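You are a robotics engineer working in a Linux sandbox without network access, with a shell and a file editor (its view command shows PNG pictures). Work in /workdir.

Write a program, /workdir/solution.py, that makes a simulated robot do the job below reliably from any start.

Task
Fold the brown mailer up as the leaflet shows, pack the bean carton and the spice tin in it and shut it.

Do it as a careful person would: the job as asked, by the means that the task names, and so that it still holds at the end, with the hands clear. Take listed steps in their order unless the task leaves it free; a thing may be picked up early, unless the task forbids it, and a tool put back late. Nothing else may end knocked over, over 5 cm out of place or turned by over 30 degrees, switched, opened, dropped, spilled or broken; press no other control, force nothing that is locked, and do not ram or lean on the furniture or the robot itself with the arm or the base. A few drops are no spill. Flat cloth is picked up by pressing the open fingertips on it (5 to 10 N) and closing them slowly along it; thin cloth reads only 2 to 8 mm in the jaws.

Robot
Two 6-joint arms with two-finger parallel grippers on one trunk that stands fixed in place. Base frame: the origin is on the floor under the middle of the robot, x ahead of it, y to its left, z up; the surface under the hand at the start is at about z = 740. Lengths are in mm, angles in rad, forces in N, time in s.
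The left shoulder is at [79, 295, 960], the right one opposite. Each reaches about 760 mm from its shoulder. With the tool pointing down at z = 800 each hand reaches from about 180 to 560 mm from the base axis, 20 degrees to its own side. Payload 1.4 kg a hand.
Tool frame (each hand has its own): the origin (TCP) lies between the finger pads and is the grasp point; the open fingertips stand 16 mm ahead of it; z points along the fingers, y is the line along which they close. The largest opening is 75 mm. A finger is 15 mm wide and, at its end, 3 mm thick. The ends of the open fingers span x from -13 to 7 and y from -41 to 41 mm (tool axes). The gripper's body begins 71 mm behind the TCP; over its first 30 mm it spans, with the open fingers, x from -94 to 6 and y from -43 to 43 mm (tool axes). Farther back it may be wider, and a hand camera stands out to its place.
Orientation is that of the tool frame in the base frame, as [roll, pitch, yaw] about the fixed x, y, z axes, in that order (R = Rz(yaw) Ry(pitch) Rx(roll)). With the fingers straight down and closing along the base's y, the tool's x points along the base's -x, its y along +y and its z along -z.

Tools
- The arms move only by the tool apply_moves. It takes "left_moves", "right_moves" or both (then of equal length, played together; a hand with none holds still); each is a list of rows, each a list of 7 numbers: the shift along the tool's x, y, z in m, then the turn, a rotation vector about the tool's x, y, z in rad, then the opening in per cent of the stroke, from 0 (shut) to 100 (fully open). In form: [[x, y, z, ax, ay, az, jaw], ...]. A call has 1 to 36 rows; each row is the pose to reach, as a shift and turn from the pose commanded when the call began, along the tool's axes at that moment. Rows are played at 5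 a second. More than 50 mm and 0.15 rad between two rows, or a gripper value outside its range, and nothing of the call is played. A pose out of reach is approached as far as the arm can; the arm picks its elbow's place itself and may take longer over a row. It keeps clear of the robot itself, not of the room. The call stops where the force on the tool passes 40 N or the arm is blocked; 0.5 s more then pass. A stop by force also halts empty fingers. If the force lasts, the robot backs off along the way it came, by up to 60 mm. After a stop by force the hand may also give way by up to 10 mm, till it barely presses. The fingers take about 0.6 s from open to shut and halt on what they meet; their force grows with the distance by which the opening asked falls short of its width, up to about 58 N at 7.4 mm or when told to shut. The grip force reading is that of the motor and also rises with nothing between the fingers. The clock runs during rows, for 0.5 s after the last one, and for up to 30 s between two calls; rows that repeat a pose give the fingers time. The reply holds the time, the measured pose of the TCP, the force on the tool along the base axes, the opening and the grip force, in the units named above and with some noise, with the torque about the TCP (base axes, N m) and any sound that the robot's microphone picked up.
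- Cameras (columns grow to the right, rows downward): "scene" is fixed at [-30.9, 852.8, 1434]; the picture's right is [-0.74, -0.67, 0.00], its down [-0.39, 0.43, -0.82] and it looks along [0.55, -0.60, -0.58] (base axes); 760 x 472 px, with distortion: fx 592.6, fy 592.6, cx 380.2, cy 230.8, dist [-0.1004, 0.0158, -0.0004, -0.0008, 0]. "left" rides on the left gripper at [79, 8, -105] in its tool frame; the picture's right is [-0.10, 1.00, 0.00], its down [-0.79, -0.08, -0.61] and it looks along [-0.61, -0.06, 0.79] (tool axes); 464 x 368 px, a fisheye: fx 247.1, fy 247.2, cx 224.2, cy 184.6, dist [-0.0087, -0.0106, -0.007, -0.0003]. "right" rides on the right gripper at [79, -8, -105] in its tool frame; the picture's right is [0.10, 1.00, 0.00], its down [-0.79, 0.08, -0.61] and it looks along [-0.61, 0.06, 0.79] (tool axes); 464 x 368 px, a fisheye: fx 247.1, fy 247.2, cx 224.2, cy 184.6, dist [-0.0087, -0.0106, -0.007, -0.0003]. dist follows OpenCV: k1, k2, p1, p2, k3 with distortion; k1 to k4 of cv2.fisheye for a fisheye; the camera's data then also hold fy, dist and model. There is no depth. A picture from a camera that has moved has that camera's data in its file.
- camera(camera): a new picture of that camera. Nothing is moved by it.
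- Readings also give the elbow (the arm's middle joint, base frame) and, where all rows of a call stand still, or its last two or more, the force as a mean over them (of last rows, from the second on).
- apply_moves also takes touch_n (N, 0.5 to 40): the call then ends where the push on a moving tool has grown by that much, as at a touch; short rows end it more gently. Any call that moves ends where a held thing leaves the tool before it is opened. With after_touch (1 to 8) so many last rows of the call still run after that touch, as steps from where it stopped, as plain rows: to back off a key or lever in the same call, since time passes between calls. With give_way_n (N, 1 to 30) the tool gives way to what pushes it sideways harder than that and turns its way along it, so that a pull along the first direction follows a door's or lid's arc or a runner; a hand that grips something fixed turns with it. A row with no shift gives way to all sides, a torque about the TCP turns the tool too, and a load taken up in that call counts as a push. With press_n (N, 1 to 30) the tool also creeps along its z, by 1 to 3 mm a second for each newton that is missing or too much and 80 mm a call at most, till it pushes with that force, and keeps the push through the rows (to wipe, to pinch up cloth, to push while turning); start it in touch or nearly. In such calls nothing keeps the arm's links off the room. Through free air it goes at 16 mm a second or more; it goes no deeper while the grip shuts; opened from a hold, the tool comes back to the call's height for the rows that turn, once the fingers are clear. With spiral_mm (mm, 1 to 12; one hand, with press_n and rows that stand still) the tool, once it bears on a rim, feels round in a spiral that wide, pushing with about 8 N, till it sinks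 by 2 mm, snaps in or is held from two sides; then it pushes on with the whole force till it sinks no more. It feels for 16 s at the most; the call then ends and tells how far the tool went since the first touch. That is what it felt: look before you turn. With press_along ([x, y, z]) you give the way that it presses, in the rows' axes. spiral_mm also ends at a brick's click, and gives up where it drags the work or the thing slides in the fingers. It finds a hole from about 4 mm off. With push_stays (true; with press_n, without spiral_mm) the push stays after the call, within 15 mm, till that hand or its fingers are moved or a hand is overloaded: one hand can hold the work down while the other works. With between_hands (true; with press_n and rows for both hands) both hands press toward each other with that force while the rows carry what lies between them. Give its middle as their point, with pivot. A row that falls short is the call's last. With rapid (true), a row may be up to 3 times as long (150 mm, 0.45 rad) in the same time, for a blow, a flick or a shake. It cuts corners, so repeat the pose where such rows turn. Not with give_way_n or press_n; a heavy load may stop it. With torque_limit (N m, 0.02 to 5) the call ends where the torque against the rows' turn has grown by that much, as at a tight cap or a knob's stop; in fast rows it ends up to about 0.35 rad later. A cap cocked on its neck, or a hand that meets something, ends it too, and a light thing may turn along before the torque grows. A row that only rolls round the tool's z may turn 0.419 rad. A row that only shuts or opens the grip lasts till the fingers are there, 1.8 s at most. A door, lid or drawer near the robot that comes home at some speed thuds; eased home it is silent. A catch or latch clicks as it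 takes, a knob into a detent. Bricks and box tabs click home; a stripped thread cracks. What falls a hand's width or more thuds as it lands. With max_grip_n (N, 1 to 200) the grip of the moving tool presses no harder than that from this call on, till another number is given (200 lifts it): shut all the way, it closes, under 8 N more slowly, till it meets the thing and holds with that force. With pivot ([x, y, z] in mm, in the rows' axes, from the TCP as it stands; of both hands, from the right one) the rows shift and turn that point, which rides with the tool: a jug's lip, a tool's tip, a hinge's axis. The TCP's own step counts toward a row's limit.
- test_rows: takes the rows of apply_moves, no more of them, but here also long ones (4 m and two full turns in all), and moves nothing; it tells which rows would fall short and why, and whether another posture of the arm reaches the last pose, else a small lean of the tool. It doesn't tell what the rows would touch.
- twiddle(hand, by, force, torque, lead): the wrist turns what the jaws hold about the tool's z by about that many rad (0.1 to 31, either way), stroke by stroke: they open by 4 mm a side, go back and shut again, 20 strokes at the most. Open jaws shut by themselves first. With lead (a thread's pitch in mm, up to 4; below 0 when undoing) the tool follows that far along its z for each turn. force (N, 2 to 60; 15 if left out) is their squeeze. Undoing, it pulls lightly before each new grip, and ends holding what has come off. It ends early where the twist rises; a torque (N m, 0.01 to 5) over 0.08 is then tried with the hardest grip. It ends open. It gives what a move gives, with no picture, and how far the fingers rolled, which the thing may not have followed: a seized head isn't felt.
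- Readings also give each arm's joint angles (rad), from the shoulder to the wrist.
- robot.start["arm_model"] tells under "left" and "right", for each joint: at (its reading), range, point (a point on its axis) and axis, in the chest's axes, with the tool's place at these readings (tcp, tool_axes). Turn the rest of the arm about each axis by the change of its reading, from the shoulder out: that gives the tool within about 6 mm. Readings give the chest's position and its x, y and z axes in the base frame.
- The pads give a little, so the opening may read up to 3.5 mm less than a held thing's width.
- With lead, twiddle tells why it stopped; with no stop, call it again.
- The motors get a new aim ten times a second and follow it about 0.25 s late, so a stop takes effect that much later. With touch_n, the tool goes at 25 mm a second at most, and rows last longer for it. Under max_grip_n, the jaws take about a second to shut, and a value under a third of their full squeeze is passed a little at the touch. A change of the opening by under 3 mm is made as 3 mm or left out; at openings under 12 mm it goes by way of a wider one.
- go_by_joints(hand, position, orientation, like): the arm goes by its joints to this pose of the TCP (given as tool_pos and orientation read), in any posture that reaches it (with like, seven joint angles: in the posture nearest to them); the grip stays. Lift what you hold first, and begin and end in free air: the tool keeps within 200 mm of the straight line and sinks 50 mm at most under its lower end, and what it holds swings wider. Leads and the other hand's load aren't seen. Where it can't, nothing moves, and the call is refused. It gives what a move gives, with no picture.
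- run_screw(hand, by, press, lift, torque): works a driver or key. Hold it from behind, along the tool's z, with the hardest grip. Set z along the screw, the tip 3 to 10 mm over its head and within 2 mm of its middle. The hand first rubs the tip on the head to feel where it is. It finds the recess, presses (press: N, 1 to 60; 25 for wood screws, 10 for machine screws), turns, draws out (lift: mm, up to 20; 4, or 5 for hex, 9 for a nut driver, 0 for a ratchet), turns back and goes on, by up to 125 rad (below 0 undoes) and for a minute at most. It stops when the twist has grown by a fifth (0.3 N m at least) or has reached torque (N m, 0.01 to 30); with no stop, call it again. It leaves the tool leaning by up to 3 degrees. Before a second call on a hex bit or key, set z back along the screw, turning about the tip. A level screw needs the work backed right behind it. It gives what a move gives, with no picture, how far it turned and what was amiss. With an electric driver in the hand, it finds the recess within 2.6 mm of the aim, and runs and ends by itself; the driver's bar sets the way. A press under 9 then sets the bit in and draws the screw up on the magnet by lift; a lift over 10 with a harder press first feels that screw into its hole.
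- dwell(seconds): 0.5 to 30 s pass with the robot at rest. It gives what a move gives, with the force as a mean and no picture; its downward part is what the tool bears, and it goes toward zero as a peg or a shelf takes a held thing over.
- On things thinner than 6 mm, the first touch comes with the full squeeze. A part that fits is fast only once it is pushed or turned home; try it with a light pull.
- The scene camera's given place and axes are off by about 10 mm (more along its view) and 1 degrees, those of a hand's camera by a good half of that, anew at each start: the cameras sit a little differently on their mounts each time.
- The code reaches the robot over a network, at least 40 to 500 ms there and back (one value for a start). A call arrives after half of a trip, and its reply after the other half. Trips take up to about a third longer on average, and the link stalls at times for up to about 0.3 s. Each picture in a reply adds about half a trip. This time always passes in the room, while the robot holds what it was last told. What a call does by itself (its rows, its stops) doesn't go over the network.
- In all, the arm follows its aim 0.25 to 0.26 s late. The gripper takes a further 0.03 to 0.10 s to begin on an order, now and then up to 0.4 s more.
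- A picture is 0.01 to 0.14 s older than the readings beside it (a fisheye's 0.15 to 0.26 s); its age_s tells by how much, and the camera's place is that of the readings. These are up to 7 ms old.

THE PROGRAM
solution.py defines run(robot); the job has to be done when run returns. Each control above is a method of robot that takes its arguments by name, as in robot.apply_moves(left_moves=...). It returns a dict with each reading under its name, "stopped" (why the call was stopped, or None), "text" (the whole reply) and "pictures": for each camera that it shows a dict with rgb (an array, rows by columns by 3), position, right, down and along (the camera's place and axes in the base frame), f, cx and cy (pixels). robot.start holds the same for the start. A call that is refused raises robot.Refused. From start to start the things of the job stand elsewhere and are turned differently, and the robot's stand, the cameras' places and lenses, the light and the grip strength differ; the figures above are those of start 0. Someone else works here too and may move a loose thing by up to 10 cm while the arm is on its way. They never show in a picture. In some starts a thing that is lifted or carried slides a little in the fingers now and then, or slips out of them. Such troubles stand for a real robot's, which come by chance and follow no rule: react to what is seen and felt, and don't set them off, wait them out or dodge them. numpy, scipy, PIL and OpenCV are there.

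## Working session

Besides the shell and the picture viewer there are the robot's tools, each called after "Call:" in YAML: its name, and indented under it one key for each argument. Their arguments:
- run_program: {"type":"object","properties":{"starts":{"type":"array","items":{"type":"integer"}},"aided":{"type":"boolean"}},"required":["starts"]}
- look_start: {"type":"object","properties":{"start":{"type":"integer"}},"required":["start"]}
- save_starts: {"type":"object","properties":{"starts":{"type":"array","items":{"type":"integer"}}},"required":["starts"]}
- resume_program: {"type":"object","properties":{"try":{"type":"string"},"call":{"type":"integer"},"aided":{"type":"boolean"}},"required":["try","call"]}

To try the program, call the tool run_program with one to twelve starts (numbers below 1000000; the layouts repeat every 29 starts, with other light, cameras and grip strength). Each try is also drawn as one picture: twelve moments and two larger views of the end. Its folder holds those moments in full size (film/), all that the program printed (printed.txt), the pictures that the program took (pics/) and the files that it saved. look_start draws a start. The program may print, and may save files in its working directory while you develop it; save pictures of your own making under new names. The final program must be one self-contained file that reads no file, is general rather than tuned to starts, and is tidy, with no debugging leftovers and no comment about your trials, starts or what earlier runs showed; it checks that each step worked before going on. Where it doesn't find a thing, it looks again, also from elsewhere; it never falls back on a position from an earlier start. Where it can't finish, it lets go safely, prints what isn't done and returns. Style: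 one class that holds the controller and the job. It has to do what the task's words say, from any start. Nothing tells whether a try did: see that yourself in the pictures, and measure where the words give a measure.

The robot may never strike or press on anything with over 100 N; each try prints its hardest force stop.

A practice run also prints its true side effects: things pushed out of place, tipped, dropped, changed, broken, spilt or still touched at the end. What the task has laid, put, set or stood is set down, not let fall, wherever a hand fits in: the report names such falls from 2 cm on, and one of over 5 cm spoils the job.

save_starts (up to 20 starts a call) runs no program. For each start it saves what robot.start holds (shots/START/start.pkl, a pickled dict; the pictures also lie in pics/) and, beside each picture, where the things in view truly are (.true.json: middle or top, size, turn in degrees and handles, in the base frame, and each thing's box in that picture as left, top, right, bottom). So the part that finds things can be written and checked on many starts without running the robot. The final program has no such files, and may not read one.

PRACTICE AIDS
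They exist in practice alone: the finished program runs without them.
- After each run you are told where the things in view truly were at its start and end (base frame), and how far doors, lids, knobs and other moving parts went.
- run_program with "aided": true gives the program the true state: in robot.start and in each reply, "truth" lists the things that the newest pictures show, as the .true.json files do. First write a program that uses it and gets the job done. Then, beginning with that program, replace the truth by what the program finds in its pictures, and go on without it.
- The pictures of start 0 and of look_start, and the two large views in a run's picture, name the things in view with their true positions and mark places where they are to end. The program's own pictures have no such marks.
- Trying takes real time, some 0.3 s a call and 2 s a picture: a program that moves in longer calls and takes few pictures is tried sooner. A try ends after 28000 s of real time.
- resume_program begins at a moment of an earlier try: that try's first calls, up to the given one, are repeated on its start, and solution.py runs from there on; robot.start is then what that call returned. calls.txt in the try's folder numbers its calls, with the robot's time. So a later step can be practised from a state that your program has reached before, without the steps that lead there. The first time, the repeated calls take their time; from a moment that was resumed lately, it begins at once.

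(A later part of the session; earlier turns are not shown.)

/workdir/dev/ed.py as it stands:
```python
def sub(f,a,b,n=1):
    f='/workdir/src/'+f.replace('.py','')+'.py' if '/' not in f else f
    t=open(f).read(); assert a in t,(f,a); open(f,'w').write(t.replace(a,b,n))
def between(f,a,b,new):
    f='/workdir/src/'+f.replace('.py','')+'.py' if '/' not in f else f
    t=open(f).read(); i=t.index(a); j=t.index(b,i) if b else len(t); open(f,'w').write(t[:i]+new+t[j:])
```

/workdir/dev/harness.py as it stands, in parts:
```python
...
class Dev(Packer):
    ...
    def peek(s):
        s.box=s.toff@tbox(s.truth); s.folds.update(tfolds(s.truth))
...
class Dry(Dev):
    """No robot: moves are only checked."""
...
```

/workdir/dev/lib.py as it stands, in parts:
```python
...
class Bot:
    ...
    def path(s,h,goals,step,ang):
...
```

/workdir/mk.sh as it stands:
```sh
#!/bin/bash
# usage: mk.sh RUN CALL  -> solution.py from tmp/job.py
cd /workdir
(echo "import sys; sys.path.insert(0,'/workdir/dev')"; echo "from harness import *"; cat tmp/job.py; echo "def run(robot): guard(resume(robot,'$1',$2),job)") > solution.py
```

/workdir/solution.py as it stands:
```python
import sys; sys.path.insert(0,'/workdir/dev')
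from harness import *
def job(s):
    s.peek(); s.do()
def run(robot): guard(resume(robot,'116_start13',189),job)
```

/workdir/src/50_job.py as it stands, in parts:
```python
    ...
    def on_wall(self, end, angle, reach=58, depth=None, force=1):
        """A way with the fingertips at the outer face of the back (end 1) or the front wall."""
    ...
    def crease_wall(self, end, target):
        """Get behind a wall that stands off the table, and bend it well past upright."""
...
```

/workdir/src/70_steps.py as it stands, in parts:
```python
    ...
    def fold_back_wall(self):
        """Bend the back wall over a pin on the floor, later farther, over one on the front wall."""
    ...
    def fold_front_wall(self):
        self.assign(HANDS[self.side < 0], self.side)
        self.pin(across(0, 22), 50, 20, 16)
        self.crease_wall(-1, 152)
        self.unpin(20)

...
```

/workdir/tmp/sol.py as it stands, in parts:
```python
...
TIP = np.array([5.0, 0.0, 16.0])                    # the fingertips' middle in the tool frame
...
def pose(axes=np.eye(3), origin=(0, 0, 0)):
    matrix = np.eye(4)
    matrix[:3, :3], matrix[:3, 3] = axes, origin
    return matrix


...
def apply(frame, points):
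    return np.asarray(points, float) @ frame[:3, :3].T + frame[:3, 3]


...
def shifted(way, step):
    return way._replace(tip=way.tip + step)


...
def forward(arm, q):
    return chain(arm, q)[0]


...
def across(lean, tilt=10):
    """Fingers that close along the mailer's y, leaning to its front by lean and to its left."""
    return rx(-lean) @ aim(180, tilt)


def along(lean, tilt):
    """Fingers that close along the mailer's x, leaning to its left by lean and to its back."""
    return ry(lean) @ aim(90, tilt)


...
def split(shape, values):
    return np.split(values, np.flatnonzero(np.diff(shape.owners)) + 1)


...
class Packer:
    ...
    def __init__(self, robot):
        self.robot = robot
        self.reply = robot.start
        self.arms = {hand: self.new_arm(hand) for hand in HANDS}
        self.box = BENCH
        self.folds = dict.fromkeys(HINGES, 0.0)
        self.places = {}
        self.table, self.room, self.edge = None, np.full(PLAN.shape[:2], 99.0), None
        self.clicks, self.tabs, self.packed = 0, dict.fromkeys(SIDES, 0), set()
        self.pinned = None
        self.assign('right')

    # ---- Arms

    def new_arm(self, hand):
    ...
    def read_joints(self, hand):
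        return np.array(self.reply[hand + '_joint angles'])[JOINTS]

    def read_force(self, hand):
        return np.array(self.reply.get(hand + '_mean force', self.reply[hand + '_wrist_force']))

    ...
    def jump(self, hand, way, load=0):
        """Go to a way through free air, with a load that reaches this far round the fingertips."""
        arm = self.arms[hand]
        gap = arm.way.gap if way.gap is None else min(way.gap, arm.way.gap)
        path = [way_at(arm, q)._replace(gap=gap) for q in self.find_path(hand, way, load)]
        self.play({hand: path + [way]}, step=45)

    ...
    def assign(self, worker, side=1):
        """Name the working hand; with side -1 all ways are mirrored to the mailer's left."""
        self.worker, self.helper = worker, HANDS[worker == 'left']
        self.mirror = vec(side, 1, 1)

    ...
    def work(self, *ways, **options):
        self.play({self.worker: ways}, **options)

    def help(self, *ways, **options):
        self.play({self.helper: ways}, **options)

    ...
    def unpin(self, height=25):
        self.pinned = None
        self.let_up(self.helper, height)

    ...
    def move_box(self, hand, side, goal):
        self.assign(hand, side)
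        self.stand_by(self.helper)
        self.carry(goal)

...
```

```bash
cd /workdir; cat dev/ed.py; python3 - <<'E'
import sys; sys.path.insert(0,'dev')
from ed import *
between('70_steps',"    def fold_back_wall(self):","    def fold_front_wall(self):",'''    def fold_back_wall(self):
        self.assign(HANDS[self.side > 0], self.side)
        self.pin(along(0, 46), 0, -44, 17)
        self.crease_wall(1, 155)
        self.folds['lid'] = -10
        self.unpin(45)

''')
E
grep -n "def fold_back_wall" -A 14 src/70_steps.py
```

```text
def sub(f,a,b,n=1):
    f='/workdir/src/'+f.replace('.py','')+'.py' if '/' not in f else f
    t=open(f).read(); assert a in t,(f,a); open(f,'w').write(t.replace(a,b,n))
def between(f,a,b,new):
    f='/workdir/src/'+f.replace('.py','')+'.py' if '/' not in f else f
    t=open(f).read(); i=t.index(a); j=t.index(b,i) if b else len(t); open(f,'w').write(t[:i]+new+t[j:])
39:    def fold_back_wall(self):
40-        self.assign(HANDS[self.side > 0], self.side)
41-        self.pin(along(0, 46), 0, -44, 17)
42-        self.crease_wall(1, 155)
43-        self.folds['lid'] = -10
44-        self.unpin(45)
45-
46-    def fold_front_wall(self):
47-        self.assign(HANDS[self.side < 0], self.side)
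48-        self.pin(across(0, 22), 50, 20, 16)
49-        self.crease_wall(-1, 152)
50-        self.unpin(20)
51-
52-    def move_box(self, hand, side, goal):
53-        self.assign(hand, side)
```

Call:
resume_program:
  try: "116_start13"
  call: 189
  aided: true

```text
start 13: the program ran to its end; ended at 1025 s after 334 calls; force stops 0; side effects: none; picture: runs/120_start13/film.png
truly, at the start (base frame, mm): brown mailer middle [454.0, -59.0, 741.0], turned 146.0 degrees; bean carton middle [461.0, 280.0, 751.0], turned 44.0 degrees; brown mailer inside top [451.0, -63.0, 743.0], turned 146.0 degrees; spice tin middle [470.0, -418.0, 749.0], turned -92.0 degrees; brown mailer right inner wall middle [278.0, 58.0, 741.0], turned to 0.0 degrees (shut 90.0, open 0.0); brown mailer right wall top middle [308.0, 38.0, 741.0], turned to 0.0 degrees (shut 90.0, open 0.0); brown mailer right outer wall middle [339.0, 17.0, 741.0], turned to -0.0 degrees (shut 90.0, open 0.0); brown mailer right back ear middle [295.0, -67.0, 741.0], turned to 0.0 degrees (shut 90.0, open 0.0); brown mailer right front ear middle [400.0, 90.0, 741.0], turned to -0.0 degrees (shut 90.0, open 0.0); brown mailer right lid wing middle [250.0, -152.0, 741.0], turned to 0.0 degrees (shut 90.0, open 0.0); brown mailer tuck flap middle [298.0, -292.0, 741.0], turned to -0.0 degrees (shut 90.0, open 0.0); brown mailer back wall middle [400.0, -139.0, 741.0], turned to -0.0 degrees (shut 90.0, open 0.0); brown mailer front wall middle [507.0, 20.0, 741.0], turned to 0.0 degrees (shut 90.0, open 0.0); brown mailer lid middle [348.0, -217.0, 741.0], turned to -0.0 degrees (shut 90.0, open 0.0); brown mailer left lid wing middle [446.0, -283.0, 741.0], turned to 0.0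 degrees (shut 90.0, open 0.0); brown mailer left outer wall middle [568.0, -136.0, 741.0], turned to 0.0 degrees (shut 90.0, open 0.0)
truly, at the end (base frame, mm): brown mailer middle [439.0, -5.0, 741.0], turned -87.0 degrees; bean carton middle [451.0, 16.0, 764.0], turned -90.0 degrees; brown mailer inside top [443.0, -5.0, 743.0], turned -87.0 degrees; spice tin middle [443.0, -61.0, 752.0], turned -178.0 degrees; brown mailer left lid wing middle [520.0, 117.0, 865.0], turned to 1.0 degrees (shut 90.0, open 0.0); brown mailer right lid wing middle [532.0, -118.0, 865.0], turned to -0.0 degrees (shut 90.0, open 0.0); brown mailer right wall top middle [444.0, -105.0, 810.0], turned to 85.9 degrees (shut 90.0, open 0.0); brown mailer left wall top middle [434.0, 95.0, 810.0], turned to 86.7 degrees (shut 90.0, open 0.0); brown mailer tuck flap middle [563.0, 1.0, 946.0], turned to -0.4 degrees (shut 90.0, open 0.0); brown mailer right outer wall middle [445.0, -108.0, 776.0], turned to 89.6 degrees (shut 90.0, open 0.0); brown mailer right inner wall middle [444.0, -101.0, 776.0], turned to 93.4 degrees (shut 90.0, open 0.0); brown mailer left outer wall middle [434.0, 99.0, 776.0], turned to 89.6 degrees (shut 90.0, open 0.0); brown mailer left inner wall middle [434.0, 91.0, 776.0], turned to 92.7 degrees (shut 90.0, open 0.0); brown mailer lid middle [526.0, 0.0, 864.0], turned to -23.8 degrees (shut 90.0, open 0.0); brown mailer left back ear middle [468.0, 97.0, 774.0], turned to 89.5 degrees (shut 90.0, open 0.0); brown mailer front wall middle [377.0, -8.0, 775.0], turned to 89.0 degrees (shut 90.0, open 0.0)
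truly, parts that move: brown mailer right inner wall turns from 90 (shut) to 0 (open) degrees: 0 at the start, -0.9 to 102.5 on the way, 93.4 at the end; brown mailer right wall top turns from 90 (shut) to 0 (open) degrees: 0 at the start, 0 to 99.5 on the way, 85.9 at the end; brown mailer right outer wall turns from 90 (shut) to 0 (open) degrees: -0 at the start, -0 to 90.4 on the way, 89.6 at the end; brown mailer right back ear turns from 90 (shut) to 0 (open) degrees: 0 at the start, -70.8 to 164 on the way, 89.5 at the end; brown mailer right front ear turns from 90 (shut) to 0 (open) degrees: -0 at the start, -54.7 to 150 on the way, 89.5 at the end; brown mailer right lid wing turns from 90 (shut) to 0 (open) degrees: 0 at the start, 0 to 0 on the way, -0 at the end; brown mailer tuck flap turns from 90 (shut) to 0 (open) degrees: -0 at the start, -0.8 to 1.3 on the way, -0.4 at the end; brown mailer back wall turns from 90 (shut) to 0 (open) degrees: -0 at the start, -0 to 159.1 on the way, 89.5 at the end
SNAG a pose is out of reach
[('fold_flaps', 1531), ('clamp_lid', 1371), ('jump', 80), ('jump', 807), ('find_path', 771)]
[523] end | 439 -5 741 -87 innerR=93 topR=86 outerR=90 bearR=90 fearR=90 back=90 front=89 lid=-24 outerL=90 bearL=90 topL=87 innerL=93 fearL=90
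3:189 3:215 3:242 4:270 5:294 6:307 7:330 8:353 9:379 10:413 11:438 13:468 14:495 15:523
```

```bash
cd /workdir; cut -c1-170 runs/120*/trace.txt | grep -v '| $' | grep -v '   land'
```

```text
== 3 raise the back wall [189]
[201] crease_wall:1161 r(2 100 46.2) F(-2 1 -2) | back=51
[202] crease_wall:1161 r(0 74 59.4) F(-0 3 -2) | 410 -50 741 -180 back=78
[203] crease_wall:1161 r(3 46 56.1) F(3 2 1) | back=106
[204] crease_wall:1161 r(8 24 34.7) F(3 3 2) | 410 -20 741 179 back=102 lid=20
[205] crease_wall:1167 r(9 22 29.9) F(1 3 1) | 411 -10 741 178 back=88
[206] crease_wall:1167 r(11 21 24.3) F(2 4 2) | 410 -7 741 178 back=81
[207] crease_wall:1167 r(12 20 19.9) F(2 4 2) | 410 -6 741 178 back=78
     ! r body-lid 4@[ 1 56 31.]
[208] crease_wall:1170 r(3 108 55.7) F(-0 0 1) | 411 -6 741 178 back=50
== 3 raise the back wall [215]
[227] crease_wall:1161 r(-0 87 56.2) F(-0 1 -3) | back=67
[228] crease_wall:1161 r(2 64 60.2) F(0 2 -2) | back=89
[229] crease_wall:1161 r(2 42 55.0) F(2 4 1) | back=111
[230] crease_wall:1161 r(4 18 44.4) F(1 5 7) | 411 3 741 178 back=130 lid=-16
[231] crease_wall:1167 r(4 14 40.0) F(2 7 10) | bearR=-2 back=135 lid=-27 bearL=-2
[232] crease_wall:1167 r(4 11 37.0) F(2 9 13) | bearR=-10 back=140 lid=-34 bearL=-10
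[233] crease_wall:1167 r(4 9 33.7) F(2 9 18) | bearR=-20 back=144 lid=-41 bearL=-20
[234] crease_wall:1167 r(4 7 30.2) F(1 9 20) | bearR=-29 back=148 lid=-46 bearL=-29
[235] crease_wall:1170 r(4 110 54.7) F(-1 0 1) | bearR=-12 back=80 lid=-13 bearL=-12
     ! l near-robot 170@[ 98 -144 269.]
[240] inspect:984 r(80 138 265.8) F(-0 0 -2) | 410 3 742 177 lid=-11
== 3 raise the back wall [242]
[250] pin:857 l(3 -41 0.0) F(1 0 12) | 410 3 741 177 
[255] crease_wall:1161 r(2 53 58.8) F(3 2 1) | back=100
[256] crease_wall:1161 r(1 32 54.6) F(1 2 2) | back=120
[257] crease_wall:1161 r(1 19 43.0) F(1 4 6) | back=137 lid=-25
[258] crease_wall:1167 r(2 15 38.8) F(1 6 9) | bearR=-18 back=142 lid=-33 bearL=-18
[259] crease_wall:1167 r(3 13 34.9) F(1 8 13) | bearR=-26 back=146 lid=-39 bearL=-26
[260] crease_wall:1167 r(2 11 32.0) F(1 9 17) | bearR=-36 back=149 lid=-44 bearL=-36
[261] crease_wall:1167 r(2 8 26.9) F(2 7 15) | bearR=-59 back=156 lid=-53 bearL=-59
[262] crease_wall:1167 r(3 7 23.3) F(1 6 16) | bearR=-71 back=159 lid=-58 bearL=-71
[263] crease_wall:1170 r(1 110 55.3) F(0 1 2) | bearR=-35 back=87 lid=-25 bearL=-35
[268] inspect:984 r(77 137 267.0) F(0 -1 -1) | 407 5 742 175 lid=-23
== 4 raise the front wall [270]
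[275] pin:857 r(54 23 1.2) F(1 0 13) | 407 5 741 175 
     ! r body-lid 3@[55 23 2.]
[279] crease_wall:1161 l(30 -108 36.1) F(-4 -1 -6) | 407 5 742 175 front=41
[280] crease_wall:1161 l(30 -85 54.1) F(-2 -4 -4) | 407 5 741 175 front=68
[281] crease_wall:1161 l(27 -51 57.5) F(2 -4 1) | front=101
[282] crease_wall:1161 l(29 -21 41.3) F(3 -5 4) | fearR=-2 front=136 fearL=-2
[283] crease_wall:1167 l(30 -18 37.6) F(1 -4 7) | fearR=-10 front=140 fearL=-10
[284] crease_wall:1167 l(30 -15 34.1) F(2 -7 10) | fearR=-20 front=144 fearL=-20
[285] crease_wall:1167 l(30 -13 29.9) F(0 -9 11) | fearR=-31 front=148 fearL=-31
[286] crease_wall:1167 l(30 -11 25.0) F(1 -5 10) | fearR=-55 front=154 fearL=-55
[287] crease_wall:1170 l(27 -111 59.0) F(1 0 1) | fearR=-26 front=88 fearL=-26
[288] unpin:866 r(50 24 22.9) F(0 -1 -1) | 407 5 742 175 
     ! GAP 9@[ 57 -92 199.]
== 5 turn the mailer [294]
[298] carry:1191 r(25 -64 39.8) F(0 -0 1) g2.5/19 | 407 5 741 175 
[299] carry:1198 r(32 34 42.6) F(-1 -1 -1) g2.5/20 | 432 0 744 -90 tilt 1 
     ! r cam-wingR -18@[49 0 43.] r cam-lid -18@[48 5 43.] r cam-tuck -2@[33 33 43.]
[300] carry:1200 r(25 -66 40.2) F(0 -0 1) g35.6/0 | 433 0 741 -90 back=86
== 6 fold the ears in [307]
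[317] fold_ear:1212 r(132 115 14.0) F(1 -2 2) | bearR=-44
[318] fold_ear:1213 r(58 47 12.5) F(1 -3 1) | bearR=164 back=81
[319] fold_ear:1214 r(206 15 68.2) F(-0 1 -2) | bearR=92
[322] fold_ear:1213 r(64 -38 14.4) F(1 3 -2) | fearR=150 front=84
[323] fold_ear:1214 r(205 -8 69.5) F(1 1 -2) | fearR=82
== 7 fold the ears in [330]
     ! r body-fearR 3@[ 43 -12  2.]
[340] fold_ear:1212 l(132 116 13.5) F(3 -0 1) | back=85 bearL=-49
[341] fold_ear:1213 l(59 47 12.7) F(2 -3 2) | back=80 bearL=162
[342] fold_ear:1214 l(209 16 69.5) F(0 -1 -2) | bearL=89
[345] fold_ear:1213 l(64 -38 14.6) F(2 2 -0) | 434 -1 741 -90 fearL=152
[346] fold_ear:1214 l(208 -6 69.4) F(-1 -0 -2) | fearL=85
== 8 lift a side wall [353]
[371] pry:1128 l(197 -11 88.3) F(3 1 -1) | outerL=18 topL=37 innerL=15
[372] pry:1130 l(254 -11 94.2) F(-1 3 -1) | outerL=2 topL=14 innerL=-1
== 9 roll a side wall [379]
     ! r body-fearR 4@[ 43 -12  2.]
[389] roll_side:1235 l(221 -12 3.4) F(1 1 -1) | outerL=5 topL=15
[390] roll_side:1236 l(120 -10 86.5) F(2 1 2) g58.0/0 | outerL=76 topL=28 innerL=6 fearL=87
[391] roll_side:1237 l(85 -13 71.6) F(0 1 1) g55.2/1 | front=82 outerL=91 bearL=96 topL=57 innerL=12 fearL=94
[392] roll_side:1238 l(84 -12 55.5) F(1 -3 4) g49.0/0 | bearL=98 topL=63 innerL=50 fearL=98
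[393] roll_side:1239 l(90 -8 23.4) F(-1 -1 6) g34.1/2 | outerL=89 bearL=89 topL=54 innerL=99 fearL=89
[394] roll_side:1240 l(94 -7 24.1) F(0 -0 -0) g21.1/15 | topL=52 innerL=113
[395] roll_side:1242 l(99 -7 24.0) F(-1 1 0) g9.9/13 | 434 -1 742 -90 back=81 topL=56 innerL=122
[396] roll_side:1243 l(98 -7 25.1) F(-3 3 -3) g14.9/1 | 434 -1 741 -90 topL=52 innerL=120
[397] roll_side:1244 l(99 17 17.7) F(-0 -1 1) g14.6/2 | 435 -1 741 -90 
  [398] ['stopped in row 5 (left hand): the held thing left the tool; the commanded pose is now the measured one']
[399] roll_side:1245 l(100 23 20.6) F(0 -2 3) g9.9/2 | 435 -1 741 -91 topL=59
[400] roll_side:1247 l(101 24 18.2) F(2 -8 12) g9.6/2 | topL=61 innerL=118
     ! l body-topL 4@[-101  22  18.] l body-innerL 4@[-101  22  18.]
[401] roll_side:1247 l(101 28 17.9) F(3 -12 21) g9.6/2 | 436 -1 741 -91 topL=66 innerL=114
     ! l body-topL -0@[-101  22  13.] l body-innerL 1@[-101  22  15.] l body-fearL 3@[-101  22  13.] l body-outerL 3@[-101  22  13.]
[402] roll_side:1247 l(100 31 17.8) F(4 -14 27) g9.9/3 | 438 -2 741 -92 back=83 topL=71 innerL=108
     ! l body-fearL -1@[-101  21  9.] l body-outerL 2@[-101  21  11.] l body-topL -1@[-101  21  11.]
[403] roll_side:1247 l(99 34 16.6) F(4 -14 30) g9.9/4 | 439 -2 741 -92 topL=79 innerL=101
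  [404] ['heard: click, click']
[404] roll_side:1247 l(100 34 13.3) F(6 -14 32) g9.9/3 | 439 -3 741 -93 front=84 topL=85 innerL=96
[405] roll_side:1250 l(105 27 20.1) F(-0 0 -2) g36.0/0 | 440 -3 741 -93 back=87 front=88 topL=87 innerL=92
== 10 lift a side wall [413]
[419] pin:857 l(-47 -13 -0.5) F(-1 -2 17) | 441 -3 741 -93 
     ! l body-innerL 2@[-46 -14  2.]
[430] pry:1128 r(198 -12 87.1) F(2 -1 -2) | innerR=15 topR=36 outerR=17
[431] pry:1130 r(252 -10 93.2) F(-2 3 -0) | innerR=-1 topR=14 outerR=2
== 11 roll a side wall [438]
     ! l body-outerL 4@[-45 -13  2.]
[448] roll_side:1235 r(223 -14 4.0) F(1 0 1) | outerR=4
[449] roll_side:1236 r(122 -13 84.8) F(2 0 2) g57.7/0 | innerR=7 topR=28 outerR=76 fearR=88
[450] roll_side:1237 r(90 -15 67.9) F(-1 0 0) g54.9/1 | innerR=12 topR=66 outerR=87
[451] roll_side:1238 r(87 -14 54.1) F(1 -2 4) g48.7/1 | innerR=14 topR=100 outerR=90 fearR=90
[452] roll_side:1239 r(94 -13 21.0) F(-2 -1 3) g35.3/0 | innerR=58
[453] roll_side:1240 r(93 -11 23.8) F(1 -2 0) g22.6/19 | innerR=78 topR=86 bearR=90
[454] roll_side:1242 r(97 -12 23.2) F(-1 1 2) g14.9/19 | innerR=101 topR=72
[455] roll_side:1243 r(98 -11 23.7) F(-0 -1 0) g16.1/7 | innerR=98 topR=74
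[456] roll_side:1244 r(99 10 14.4) F(1 -6 11) g15.8/6 | 445 -3 741 -90 innerR=102 topR=72
  [457] ['stopped in row 2 (right hand): the held thing left the tool; the commanded pose is now the measured one']
[458] roll_side:1245 r(100 18 17.8) F(1 -4 2) g9.9/2 | 447 -2 741 -90 innerR=100 topR=80
     ! l body-outerL 1@[-45 -15  2.]
  [459] ['heard: click, click']
[459] roll_side:1247 r(101 20 15.2) F(1 -11 13) g9.9/1 | innerR=95 topR=86 back=89 front=89
== 13 pack the spice tin [468]
[486] stow:1318 r(58 2 13.9) F(1 -3 4) g49.6/17 | 447 -2 741 -89 
[488] stow:1320 r(57 4 11.1) F(0 -1 -0) g57.7/0 | 446 -5 741 -88 
== 14 pack the bean carton [495]
[516] stow:1320 l(-24 18 16.6) F(-0 0 1) g62.6/0 | 445 -6 741 -88 
[517] stow:1321 l(-25 -43 121.1) F(2 3 -0) g62.6/0 | 439 -5 741 -87 
== 15 fold the flaps of the lid [523]
SNAG a pose is out of reach
[523] end | 439 -5 741 -87 innerR=93 topR=86 outerR=90 bearR=90 fearR=90 back=90 front=89 lid=-24 outerL=90 bearL=90 topL=87 innerL=93 fearL=90
```

View /workdir/runs/120_start13/film.png

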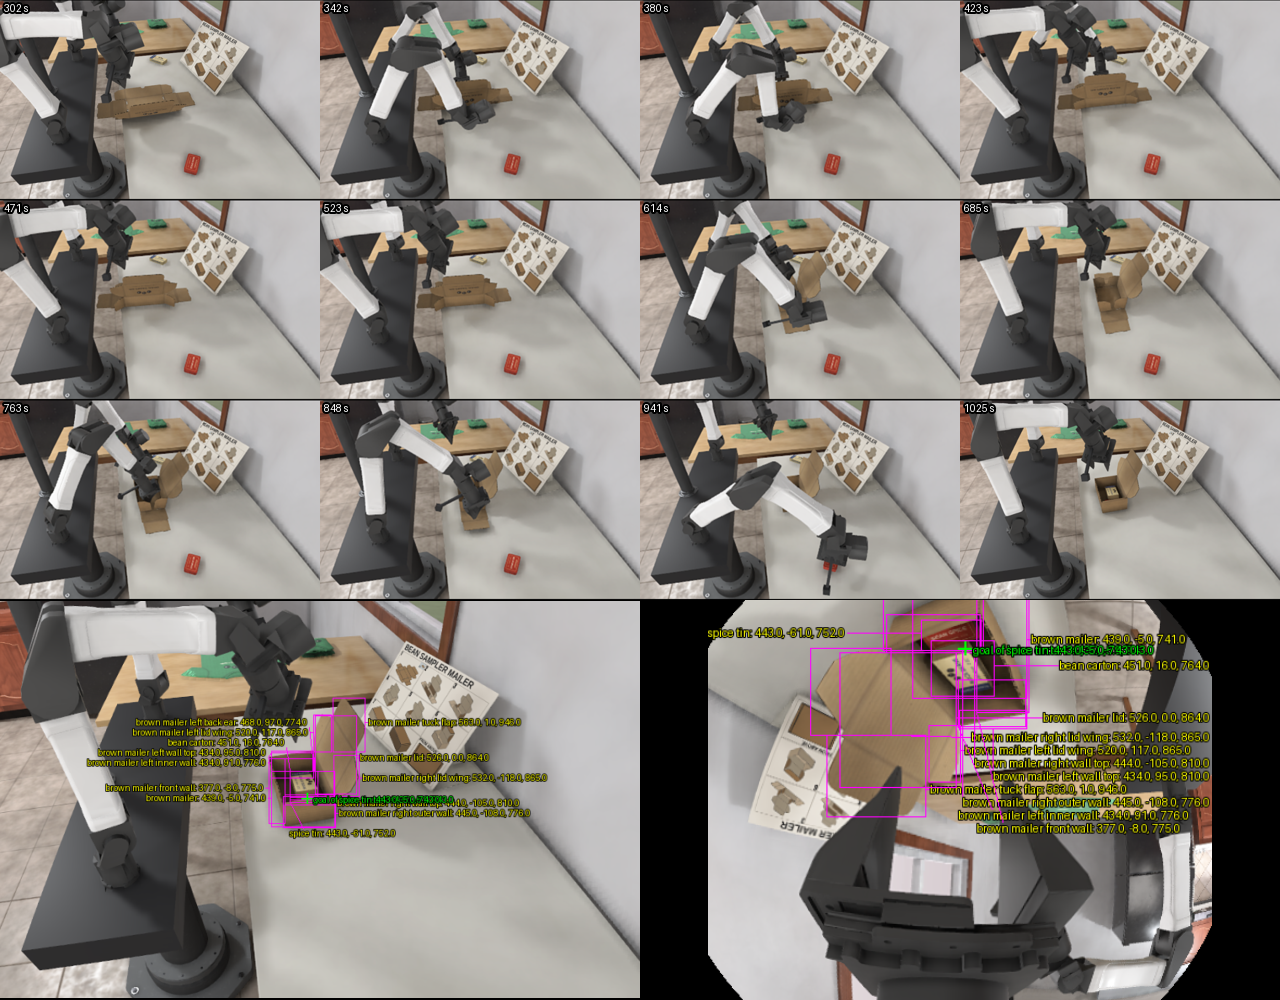

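```bash
cd /workdir; head -16 runs/120*/trace.txt | cut -c1-150; sed -n 22,34p runs/120*/trace.txt | cut -c1-150; head -12 runs/119*/trace.txt | cut -c1-150; ls runs/120*/ runs/120*/film
```

```text
== 3 raise the back wall [189]
[190] pin:856 l(1 -46 48.3) F(0 -0 0) | 
   land left 1.5 [-2.  2.  5.]
[197] pin:857 l(0 -42 -0.3) F(2 0 12) | 
[198] pin:857 l(1 -41 -0.8) F(-1 0 15) | 
[199] crease_wall:1158 r(3 155 26.1) F(0 1 2) | 
[200] crease_wall:1159 r(5 117 19.9) F(-0 0 2) | 
[201] crease_wall:1161 r(2 100 46.2) F(-2 1 -2) | back=51
[202] crease_wall:1161 r(0 74 59.4) F(-0 3 -2) | 410 -50 741 -180 back=78
[203] crease_wall:1161 r(3 46 56.1) F(3 2 1) | back=106
[204] crease_wall:1161 r(8 24 34.7) F(3 3 2) | 410 -20 741 179 back=102 lid=20
[205] crease_wall:1167 r(9 22 29.9) F(1 3 1) | 411 -10 741 178 back=88
[206] crease_wall:1167 r(11 21 24.3) F(2 4 2) | 410 -7 741 178 back=81
[207] crease_wall:1167 r(12 20 19.9) F(2 4 2) | 410 -6 741 178 back=78
     ! r body-lid 4@[ 1 56 31.]
[208] crease_wall:1170 r(3 108 55.7) F(-0 0 1) | 411 -6 741 178 back=50
[216] pin:856 l(3 -46 47.7) F(3 -1 0) | 
   land left 1.8 [-2.  1.  6.]
[223] pin:857 l(4 -39 0.5) F(1 -1 12) | 
[224] pin:857 l(5 -40 -0.7) F(-1 1 16) | 
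[225] crease_wall:1158 r(2 145 51.4) F(-0 1 2) | 
[226] crease_wall:1159 r(2 109 37.0) F(1 0 2) | 
[227] crease_wall:1161 r(-0 87 56.2) F(-0 1 -3) | back=67
[228] crease_wall:1161 r(2 64 60.2) F(0 2 -2) | back=89
[229] crease_wall:1161 r(2 42 55.0) F(2 4 1) | back=111
[230] crease_wall:1161 r(4 18 44.4) F(1 5 7) | 411 3 741 178 back=130 lid=-16
[231] crease_wall:1167 r(4 14 40.0) F(2 7 10) | bearR=-2 back=135 lid=-27 bearL=-2
[232] crease_wall:1167 r(4 11 37.0) F(2 9 13) | bearR=-10 back=140 lid=-34 bearL=-10
[233] crease_wall:1167 r(4 9 33.7) F(2 9 18) | bearR=-20 back=144 lid=-41 bearL=-20
== 3 raise the back wall [189]
[190] pin:856 l(2 -41 47.9) F(2 -1 -0) | 
   land left 1.8 [-3.  2.  9.]
[197] pin:857 l(4 -40 0.6) F(-1 0 14) | 411 -53 741 180 
[198] pin:857 l(4 -41 -0.1) F(0 -1 15) | 
[199] crease_wall:1158 r(3 155 26.8) F(2 -0 2) | 
[200] crease_wall:1159 r(4 118 20.2) F(-0 1 2) | 
[201] crease_wall:1161 r(2 100 46.5) F(-2 2 -3) | back=53
[202] crease_wall:1161 r(0 74 59.3) F(0 3 -3) | back=80
[203] crease_wall:1161 r(3 46 55.8) F(3 4 2) | back=108 lid=18
[204] crease_wall:1161 r(3 21 41.5) F(1 7 9) | bearR=-3 back=136 lid=-24 bearL=-3
[205] crease_wall:1167 r(3 19 39.2) F(0 9 9) | bearR=-10 back=140 lid=-30 bearL=-10
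runs/120_start13/:
calls.txt
film
film.png
pics
printed.txt
shots.pkl
sol.py
solution.py
states.pkl
trace.txt

runs/120_start13/film:
00_302s.png
01_342s.png
02_380s.png
03_423s.png
04_471s.png
05_523s.png
06_614s.png
07_685s.png
08_763s.png
09_848s.png
10_941s.png
11_1025s.png
```

```bash
cd /workdir; grep -E '^ *(19[6-9]|20[0-9])\b' runs/120*/calls.txt | cut -c1-200; python3 - <<'E'
import pickle,sys
sys.path.insert(0,'dev')
import os; os.chdir('tmp')
from harness import *
np.set_printoptions(precision=1)
for run in ('119','120'):
    st=pickle.load(open(glob.glob('/workdir/runs/%s*/states.pkl'%run)[0],'rb'))
    for n in list(range(197,209))+list(range(224,236))*(run=='120'):
        if n not in st: continue
        s=Dry.__new__(Dry); s.__dict__.update(pickle.loads(st[n])); r=s.reply
        a=s.arms['left']; T=pose(origin=a.shift)@forward(a,s.read_joints('left')+a.bias)
        print(run,n,apply(T,TIP),r['left_wrist_force'],r['left_torque'],s.truth['brown mailer']['centre'],s.truth['brown mailer']['tilt'],'cam z %.0f'%apply(T,(84,0,-120))[2])
E
```

```text
196 313.1 s apply_moves
197 314.7 s apply_moves
198 316.0 s apply_moves
199 322.1 s apply_moves
200 325.1 s apply_moves
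201 327.2 s apply_moves
202 329.3 s apply_moves
203 331.4 s apply_moves
204 333.5 s apply_moves
205 335.3 s apply_moves
206 337.1 s apply_moves
207 338.9 s apply_moves
208 342.3 s apply_moves
209 345.0 s apply_movesTraceback (most recent call last):
  File "<stdin>", line 4, in <module>
ModuleNotFoundError: No module named 'harness'
```

```bash
cd /workdir/tmp; python3 - <<'E'
import pickle,sys
sys.path.insert(0,'/workdir/dev')
from harness import *
np.set_printoptions(precision=1)
for run in ('119','120'):
    st=pickle.load(open(glob.glob('/workdir/runs/%s*/states.pkl'%run)[0],'rb'))
    for n in list(range(197,207))+list(range(224,234))*(run=='120'):
        if n not in st: continue
        s=Dry.__new__(Dry); s.__dict__.update(pickle.loads(st[n])); r=s.reply
        a=s.arms['left']; T=pose(origin=a.shift)@forward(a,s.read_joints('left')+a.bias)
        print(run,n,apply(T,TIP),r['left_wrist_force'],r['left_torque'],s.truth['brown mailer']['centre'],s.truth['brown mailer']['tilt'],'cam z %.0f'%apply(T,(84,0,-120))[2])
E
```

```text
119 197 [403.4 -10.5 740.6] [1.1, 0.0, 14.4] [-0.04, 0.04, 0.04] [411.0, -53.0, 741.0] 0 cam z 783
119 198 [402.8 -10.  739.9] [-0.4, 0.5, 14.8] [-0.05, -0.03, -0.01] [411.0, -53.0, 741.0] 0 cam z 783
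119 199 [402.3 -10.  739.1] [-0.8, 0.3, 15.0] [-0.04, 0.01, 0.03] [411.0, -53.0, 741.0] 0 cam z 782
119 200 [403.  -10.5 739.7] [-0.7, 0.4, 14.2] [-0.07, -0.01, 0.04] [411.0, -53.0, 741.0] 0 cam z 782
119 201 [403.2 -12.1 740.5] [-1.6, 3.5, 15.1] [-0.01, 0.0, 0.01] [411.0, -53.0, 741.0] 0 cam z 782
119 202 [403.1 -12.6 740.7] [-0.1, 4.4, 15.0] [-0.03, 0.04, 0.01] [411.0, -53.0, 741.0] 0 cam z 782
119 203 [403.2 -13.1 741.1] [-2.2, 4.8, 12.5] [-0.06, -0.01, 0.01] [411.0, -53.0, 741.0] 0 cam z 782
119 204 [402.3 -13.2 741.2] [1.3, 6.1, 12.9] [-0.08, 0.02, 0.0] [411.0, -53.0, 741.0] 0 cam z 782
119 205 [402.9 -13.9 741.7] [-2.2, 7.7, 11.6] [-0.18, -0.01, 0.01] [411.0, -53.0, 741.0] 0 cam z 782
119 206 [402.1 -10.7 739.8] [-1.5, 1.3, 13.7] [-0.14, 0.0, -0.01] [411.0, -53.0, 741.0] 0 cam z 782
120 197 [407.   -8.6 739.7] [-1.7, -0.1, 12.3] [-0.06, -0.01, 0.04] [410.0, -51.0, 741.0] 0 cam z 775
120 198 [406.4  -9.9 739.2] [0.8, -0.3, 14.6] [-0.11, -0.02, 0.03] [410.0, -51.0, 741.0] 0 cam z 773
120 199 [406.4  -9.9 739.6] [0.8, -0.3, 14.2] [-0.13, -0.05, 0.01] [410.0, -51.0, 741.0] 0 cam z 774
120 200 [406.4  -9.9 739.6] [0.9, 0.7, 14.8] [-0.12, -0.03, -0.02] [410.0, -51.0, 741.0] 0 cam z 774
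120 201 [405.1 -13.7 739.7] [1.6, 0.3, 11.9] [-0.06, -0.02, 0.04] [410.0, -51.0, 741.0] 0 cam z 771
120 202 [406.  -15.3 740.7] [0.1, -0.4, 12.5] [-0.04, 0.0, 0.02] [410.0, -50.0, 741.0] 0 cam z 771
120 203 [405.6 -16.  741.5] [1.0, -0.8, 9.4] [-0.06, 0.03, 0.05] [410.0, -50.0, 741.0] 0 cam z 771
120 204 [404.3 -16.5 741.5] [0.0, 1.2, 7.2] [-0.06, -0.01, -0.03] [410.0, -20.0, 741.0] 0 cam z 771
120 205 [403.8 -16.7 740.8] [0.1, 0.4, 8.0] [-0.06, 0.02, -0.02] [411.0, -10.0, 741.0] 0 cam z 770
120 206 [404.4 -17.  741.8] [0.1, -0.9, 8.5] [0.03, 0.04, 0.05] [410.0, -7.0, 741.0] 0 cam z 771
120 224 [404.1  33.9 739.3] [1.3, -0.8, 16.4] [-0.11, 0.01, -0.03] [411.0, -6.0, 741.0] 0 cam z 771
120 225 [403.1  34.  739. ] [0.4, -0.4, 15.5] [-0.13, 0.02, 0.01] [411.0, -6.0, 741.0] 0 cam z 771
120 226 [403.3  34.3 738.9] [1.0, -0.7, 16.1] [-0.15, -0.01, -0.06] [411.0, -6.0, 741.0] 0 cam z 771
120 227 [405.8  31.5 739.6] [0.6, -0.4, 14.3] [-0.06, -0.01, 0.03] [411.0, -6.0, 741.0] 0 cam z 770
120 228 [405.6  29.7 740.4] [-2.6, 0.9, 10.9] [-0.12, -0.02, 0.0] [411.0, -6.0, 741.0] 0 cam z 771
120 229 [407.   29.7 740.3] [-1.2, 0.1, 10.3] [-0.06, 0.0, 0.03] [411.0, -6.0, 741.0] 0 cam z 770
120 230 [406.3  28.5 741.3] [-0.1, 2.2, 7.3] [-0.16, 0.02, 0.02] [411.0, 3.0, 741.0] 0 cam z 771
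120 231 [406.3  27.5 741.3] [2.0, 2.1, 8.5] [-0.27, 0.18, 0.02] [411.0, 3.0, 741.0] 0 cam z 771
120 232 [404.9  28.8 740.7] [-1.2, 2.3, 8.4] [-0.24, 0.06, 0.06] [411.0, 3.0, 741.0] 0 cam z 771
120 233 [405.6  30.7 740.5] [-1.5, 1.9, 11.0] [-0.3, 0.05, 0.06] [411.0, 3.0, 741.0] 0 cam z 771
```

```bash
cd /workdir; python3 - <<'E'
import sys; sys.path.insert(0,'dev')
from ed import *
between('70_steps',"    def fold_back_wall(self):","    def move_box(",'''    def fold_back_wall(self):
        """Bend the back wall far over; the pin makes way for the lid while the wall is held down."""
        self.assign(HANDS[self.side > 0], self.side)
        self.pin(PIN, 0, -40, 17)
        self.raise_wall(1)
        push, self.pinned = self.pinned, None
        self.work(self.on_wall(1, 138)._replace(force=self.box[:3, :3] @ vec(0, -3, -11)))
        self.help(self.way(PIN, (0, -40, 3)), self.way(PIN, (0, -56, 18)), self.way(PIN, (0, -98, 22)),
                  self.way(PIN, (0, -98, 3)), self.way(PIN, (0, -98, 3), -push * UP), step=12)
        self.pinned = push
        self.crease_wall(1, 157)
        self.folds['lid'] = 0
        self.unpin(45)

    def fold_front_wall(self):
        self.assign(HANDS[self.side < 0], self.side)
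        self.pin(across(0, 22), 50, 20, 16)
        self.raise_wall(-1)
        self.crease_wall(-1, 152)
        self.unpin(20)

''')
between('50_job',"    def crease_wall(self, end, target):","        for _ in range(8):",'''    def raise_wall(self, end):
        """Get behind a wall that stands off the table, and push it well past upright."""
        rest = self.folds[WALLS[end]]
        start = min(70, rest)
        behind = self.on_wall(end, max(0, start - 12), 95, 12, 0)
        self.jump(self.worker, shifted(behind, 25 * UP * (end < 0)))
        self.work(behind, self.on_wall(end, start, 58, 14, 0), step=15)
        for angles in np.array_split(np.linspace(start, 136, 16), 4):
            self.work(*[self.on_wall(end, a, force=np.interp(a, [rest, 125], [.2, 1])) for a in angles], hold=1)

    def crease_wall(self, end, target):
        """Press a raised wall down to the target, and let it spring back."""
        angle = 136
''')
E
python3 - <<'E'
import re
print(open('/workdir/src/50_job.py').read().split('def raise_wall')[1].split('def bend_front')[0])
E
```

```text
(self, end):
        """Get behind a wall that stands off the table, and push it well past upright."""
        rest = self.folds[WALLS[end]]
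        start = min(70, rest)
        behind = self.on_wall(end, max(0, start - 12), 95, 12, 0)
        self.jump(self.worker, shifted(behind, 25 * UP * (end < 0)))
        self.work(behind, self.on_wall(end, start, 58, 14, 0), step=15)
        for angles in np.array_split(np.linspace(start, 136, 16), 4):
            self.work(*[self.on_wall(end, a, force=np.interp(a, [rest, 125], [.2, 1])) for a in angles], hold=1)

    def crease_wall(self, end, target):
        """Press a raised wall down to the target, and let it spring back."""
        angle = 136
        for _ in range(8):
            short = target - self.wall_angle(end)
            if short < 1.5 or norm(self.read_force(self.worker)) > 22:
                break
            angles = angle + np.linspace(0, min(5, short + 1), 4)[1:]
            self.work(*[self.on_wall(end, a) for a in angles], hold=1)
            angle = angles[-1]
        self.folds[WALLS[end]] = min(86, .647 * (self.wall_angle(end) - 18))
        self.work(*[self.on_wall(end, a, force=np.interp(a, [.6 * target, target], [0, .8]))
                    for a in np.arange(self.wall_angle(end), .55 * target, -10)],
                  self.on_wall(end, 70, 70, 25, 0))

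    
```

Call:
resume_program:
  try: "116_start13"
  call: 189
  aided: true

```text
start 13: the program ran to its end; ended at 622 s after 137 calls; force stops 0; side effects: none; picture: runs/121_start13/film.png
truly, at the start (base frame, mm): brown mailer middle [454.0, -59.0, 741.0], turned 146.0 degrees; bean carton middle [461.0, 280.0, 751.0], turned 44.0 degrees; brown mailer inside top [451.0, -63.0, 743.0], turned 146.0 degrees; spice tin middle [470.0, -418.0, 749.0], turned -92.0 degrees; brown mailer right inner wall middle [278.0, 58.0, 741.0], turned to 0.0 degrees (shut 90.0, open 0.0); brown mailer right wall top middle [308.0, 38.0, 741.0], turned to 0.0 degrees (shut 90.0, open 0.0); brown mailer right outer wall middle [339.0, 17.0, 741.0], turned to -0.0 degrees (shut 90.0, open 0.0); brown mailer right back ear middle [295.0, -67.0, 741.0], turned to 0.0 degrees (shut 90.0, open 0.0); brown mailer right front ear middle [400.0, 90.0, 741.0], turned to -0.0 degrees (shut 90.0, open 0.0); brown mailer right lid wing middle [250.0, -152.0, 741.0], turned to 0.0 degrees (shut 90.0, open 0.0); brown mailer tuck flap middle [298.0, -292.0, 741.0], turned to -0.0 degrees (shut 90.0, open 0.0); brown mailer back wall middle [400.0, -139.0, 741.0], turned to -0.0 degrees (shut 90.0, open 0.0); brown mailer front wall middle [507.0, 20.0, 741.0], turned to 0.0 degrees (shut 90.0, open 0.0); brown mailer lid middle [348.0, -217.0, 741.0], turned to -0.0 degrees (shut 90.0, open 0.0); brown mailer left lid wing middle [446.0, -283.0, 741.0], turned to 0.0 degrees (shut 90.0, open 0.0); brown mailer left outer wall middle [568.0, -136.0, 741.0], turned to 0.0 degrees (shut 90.0, open 0.0)
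truly, at the end (base frame, mm): brown mailer middle [414.0, -58.0, 741.0], turned -180.0 degrees; bean carton middle [560.0, 378.0, 751.0], turned -47.0 degrees; brown mailer inside top [414.0, -62.0, 743.0], turned -180.0 degrees; spice tin middle [527.0, -436.0, 749.0], turned -121.0 degrees; brown mailer tuck flap middle [414.0, -144.0, 958.0], turned to -1.2 degrees (shut 90.0, open 0.0); brown mailer right lid wing middle [296.0, -133.0, 869.0], turned to -0.0 degrees (shut 90.0, open 0.0); brown mailer lid middle [414.0, -133.0, 869.0], turned to -0.1 degrees (shut 90.0, open 0.0); brown mailer right front ear middle [286.0, 36.0, 746.0], turned to 0.0 degrees (shut 90.0, open 0.0); brown mailer right back ear middle [287.0, -128.0, 773.0], turned to -10.2 degrees (shut 90.0, open 0.0); brown mailer left lid wing middle [531.0, -132.0, 869.0], turned to 1.0 degrees (shut 90.0, open 0.0); brown mailer front wall middle [413.0, 37.0, 746.0], turned to 8.3 degrees (shut 90.0, open 0.0); brown mailer back wall middle [414.0, -123.0, 775.0], turned to 83.9 degrees (shut 90.0, open 0.0); brown mailer right outer wall middle [276.0, -58.0, 742.0], turned to 0.5 degrees (shut 90.0, open 0.0); brown mailer right wall top middle [239.0, -58.0, 742.0], turned to 0.4 degrees (shut 90.0, open 0.0); brown mailer right inner wall middle [202.0, -58.0, 743.0], turned to 0.2 degrees (shut 90.0, open 0.0); brown mailer left back ear middle [541.0, -127.0, 773.0], turned to -10.2 degrees (shut 90.0, open 0.0)
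truly, parts that move: brown mailer right inner wall turns from 90 (shut) to 0 (open) degrees: 0 at the start, 0 to 0.3 on the way, 0.2 at the end; brown mailer right wall top turns from 90 (shut) to 0 (open) degrees: 0 at the start, 0 to 0.4 on the way, 0.4 at the end; brown mailer right outer wall turns from 90 (shut) to 0 (open) degrees: -0 at the start, -0 to 1.2 on the way, 0.5 at the end; brown mailer right back ear turns from 90 (shut) to 0 (open) degrees: 0 at the start, -24.9 to 0 on the way, -10.2 at the end; brown mailer right front ear turns from 90 (shut) to 0 (open) degrees: -0 at the start, -0 to -0 on the way, 0 at the end; brown mailer right lid wing turns from 90 (shut) to 0 (open) degrees: 0 at the start, 0 to 0 on the way, -0 at the end; brown mailer tuck flap turns from 90 (shut) to 0 (open) degrees: -0 at the start, -1.4 to 1.3 on the way, -1.2 at the end; brown mailer back wall turns from 90 (shut) to 0 (open) degrees: -0 at the start, -0 to 147.8 on the way, 83.9 at the end
SNAG again and again: start the long walls
[]
[326] end | 414 -58 741 -180 bearR=-10 tuck=-1 back=84 front=8 bearL=-10
3:189 2:217 2:253 2:289
```

```bash
cd /workdir; cut -c1-170 runs/121*/trace.txt | grep -v '   land' | head -60
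```

```text
== 3 raise the back wall [189]
[190] pin:856 l(0 -41 48.5) F(2 -1 -0) | 
[197] pin:857 l(3 -41 0.5) F(-0 -0 16) | 410 -52 741 180 
[198] pin:857 l(4 -41 0.3) F(0 -2 15) | 
[199] raise_wall:1158 r(3 155 25.7) F(-0 1 2) | 
[200] raise_wall:1159 r(4 118 20.1) F(0 1 2) | 
[201] raise_wall:1161 r(1 99 47.1) F(-2 2 -4) | back=53
[202] raise_wall:1161 r(-0 74 59.5) F(-1 3 -3) | 411 -52 742 180 back=80
[203] raise_wall:1161 r(2 46 56.5) F(2 4 2) | 411 -52 741 180 back=107 lid=16
[204] raise_wall:1161 r(4 21 40.7) F(-1 9 10) | bearR=-3 back=136 lid=-28 bearL=-3
[205] fold_back_wall:1478 r(3 22 39.2) F(0 6 11) | bearR=-6 lid=-30 bearL=-6
[206] fold_back_wall:1479 l(3 -99 0.2) F(2 -0 13) | 410 -52 741 180 back=139 front=-0 lid=-5
[207] crease_wall:1171 r(4 19 38.0) F(-1 7 6) | bearR=-10 back=141 lid=-8 bearL=-10
     ! l body-tuck -0@[ 3 -99  3.]
[208] crease_wall:1171 r(5 16 34.3) F(2 10 14) | bearR=-17 back=144 lid=-13 bearL=-17
[209] crease_wall:1171 r(5 14 30.8) F(1 13 21) | bearR=-25 back=148 lid=-18 bearL=-25
     ! l body-tuck 1@[ 3 -99  3.]
[210] crease_wall:1174 r(4 107 54.3) F(-0 0 1) | 410 -52 744 180 tilt 2 bearR=-10 back=85 front=2 lid=-2 bearL=-10
[211] unpin:866 l(-2 -97 47.6) F(0 -0 -1) | 411 -51 741 180 back=84 front=8
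[212] inspect:984 l(91 -171 268.6) F(-0 1 1) | 
     ! l near-robot 171@[ 93 -166 270.]
[215] inspect:984 r(86 125 267.6) F(0 0 -0) | 
[217] track | 
== 2 start the long walls [217]
[218] pin:856 l(2 -77 50.1) F(3 -1 0) | 
[224] pin:857 l(1 -72 -0.1) F(-1 2 9) | 411 -51 747 180 tilt 5 front=6
[225] pin:857 l(3 -72 -1.4) F(-0 0 18) | 
[226] start_walls:1459 r(4 333 62.0) F(3 -2 1) | 
[227] start_walls:1460 r(3 125 9.0) F(0 0 2) | 
[229] bend_front:1184 r(3 123 8.3) F(0 0 2) | 
[230] bend_front:1186 r(1 108 46.5) F(-3 1 -3) | 
[231] bend_front:1186 r(3 92 89.7) F(-3 1 -2) | 
[232] bend_front:1186 r(2 65 127.7) F(-2 0 -1) | 411 -51 747 180 tilt 6 
[233] bend_front:1186 r(1 42 145.9) F(-0 0 -3) | 411 -51 748 180 tilt 6 back=94 lid=-0
[234] bend_front:1187 r(-0 114 13.2) F(2 -0 1) | back=87
[235] unpin:866 l(2 -67 68.1) F(0 0 -1) | 411 -51 741 180 back=84 front=8
[236] start_walls:1464 l(2 24 67.1) F(2 -2 1) | 
[243] start_walls:1465 l(3 31 0.6) F(0 -1 14) | 412 -52 741 180 
[244] start_walls:1465 l(2 30 0.5) F(-0 -1 18) | 
[245] start_walls:1466 r(4 77 62.2) F(0 0 -2) | 412 -53 741 180 
[246] start_walls:1469 r(-5 208 35.7) F(2 -1 1) | 
[247] unpin:866 l(3 35 29.6) F(-2 0 -2) | 412 -52 741 180 
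[248] inspect:984 l(95 -103 260.1) F(-3 2 2) | 
[251] inspect:984 r(88 196 256.8) F(-2 2 1) | 
[253] track | 
== 2 start the long walls [253]
[254] pin:856 l(1 -79 50.1) F(1 -0 2) | 
[260] pin:857 l(-1 -73 -0.5) F(1 1 8) | 411 -52 748 180 tilt 6 front=6
[261] pin:857 l(0 -75 -3.0) F(1 0 20) | 
[262] start_walls:1459 r(1 337 58.8) F(2 -2 1) | 
[263] start_walls:1460 r(2 125 8.7) F(0 0 2) | 
[265] bend_front:1184 r(3 124 9.1) F(-0 1 1) | 
[266] bend_front:1186 r(3 108 47.7) F(-1 0 -3) | 
[267] bend_front:1186 r(5 92 90.3) F(-1 0 -3) | 
[268] bend_front:1186 r(3 64 125.2) F(1 1 -1) | 
[269] bend_front:1186 r(4 41 145.9) F(-0 1 -2) | back=93
[270] bend_front:1187 r(3 116 13.2) F(1 -1 2) | back=88
[271] unpin:866 l(-3 -70 67.7) F(0 -0 -2) | 411 -52 741 180 back=84 front=8
[272] start_walls:1464 l(2 24 67.8) F(3 -3 1) | 
[279] start_walls:1465 l(2 32 0.0) F(-1 -1 15) | 412 -55 741 -180 
```

```bash
cd /workdir; python3 - <<'E'
import sys; sys.path.insert(0,'dev')
from ed import *
between('70_steps',"        push, self.pinned = self.pinned, None","        self.crease_wall(1, 157)",'''        self.pinned = None
        self.work(self.on_wall(1, 138)._replace(force=self.box[:3, :3] @ vec(0, -3, -11)))
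        self.help(*[self.way(PIN, (0, y, z)) for y, z in ((-40, 3), (-52, 14), (-72, 14), (-72, 4))], step=12)
        self.pinned = 8
''')
sub('70_steps',"self.crease_wall(1, 157)","self.crease_wall(1, 153)")
sub('50_job',"norm(self.read_force(self.worker)) > 22","norm(self.read_force(self.worker)) > 26")
E
cat > tmp/job.py <<'E'
def job(s):
    s.peek(); s.do(most=1)
    if s.folds['front']>12: s.do()
E
./mk.sh 116_start13 189
```

```text
(no output)
```

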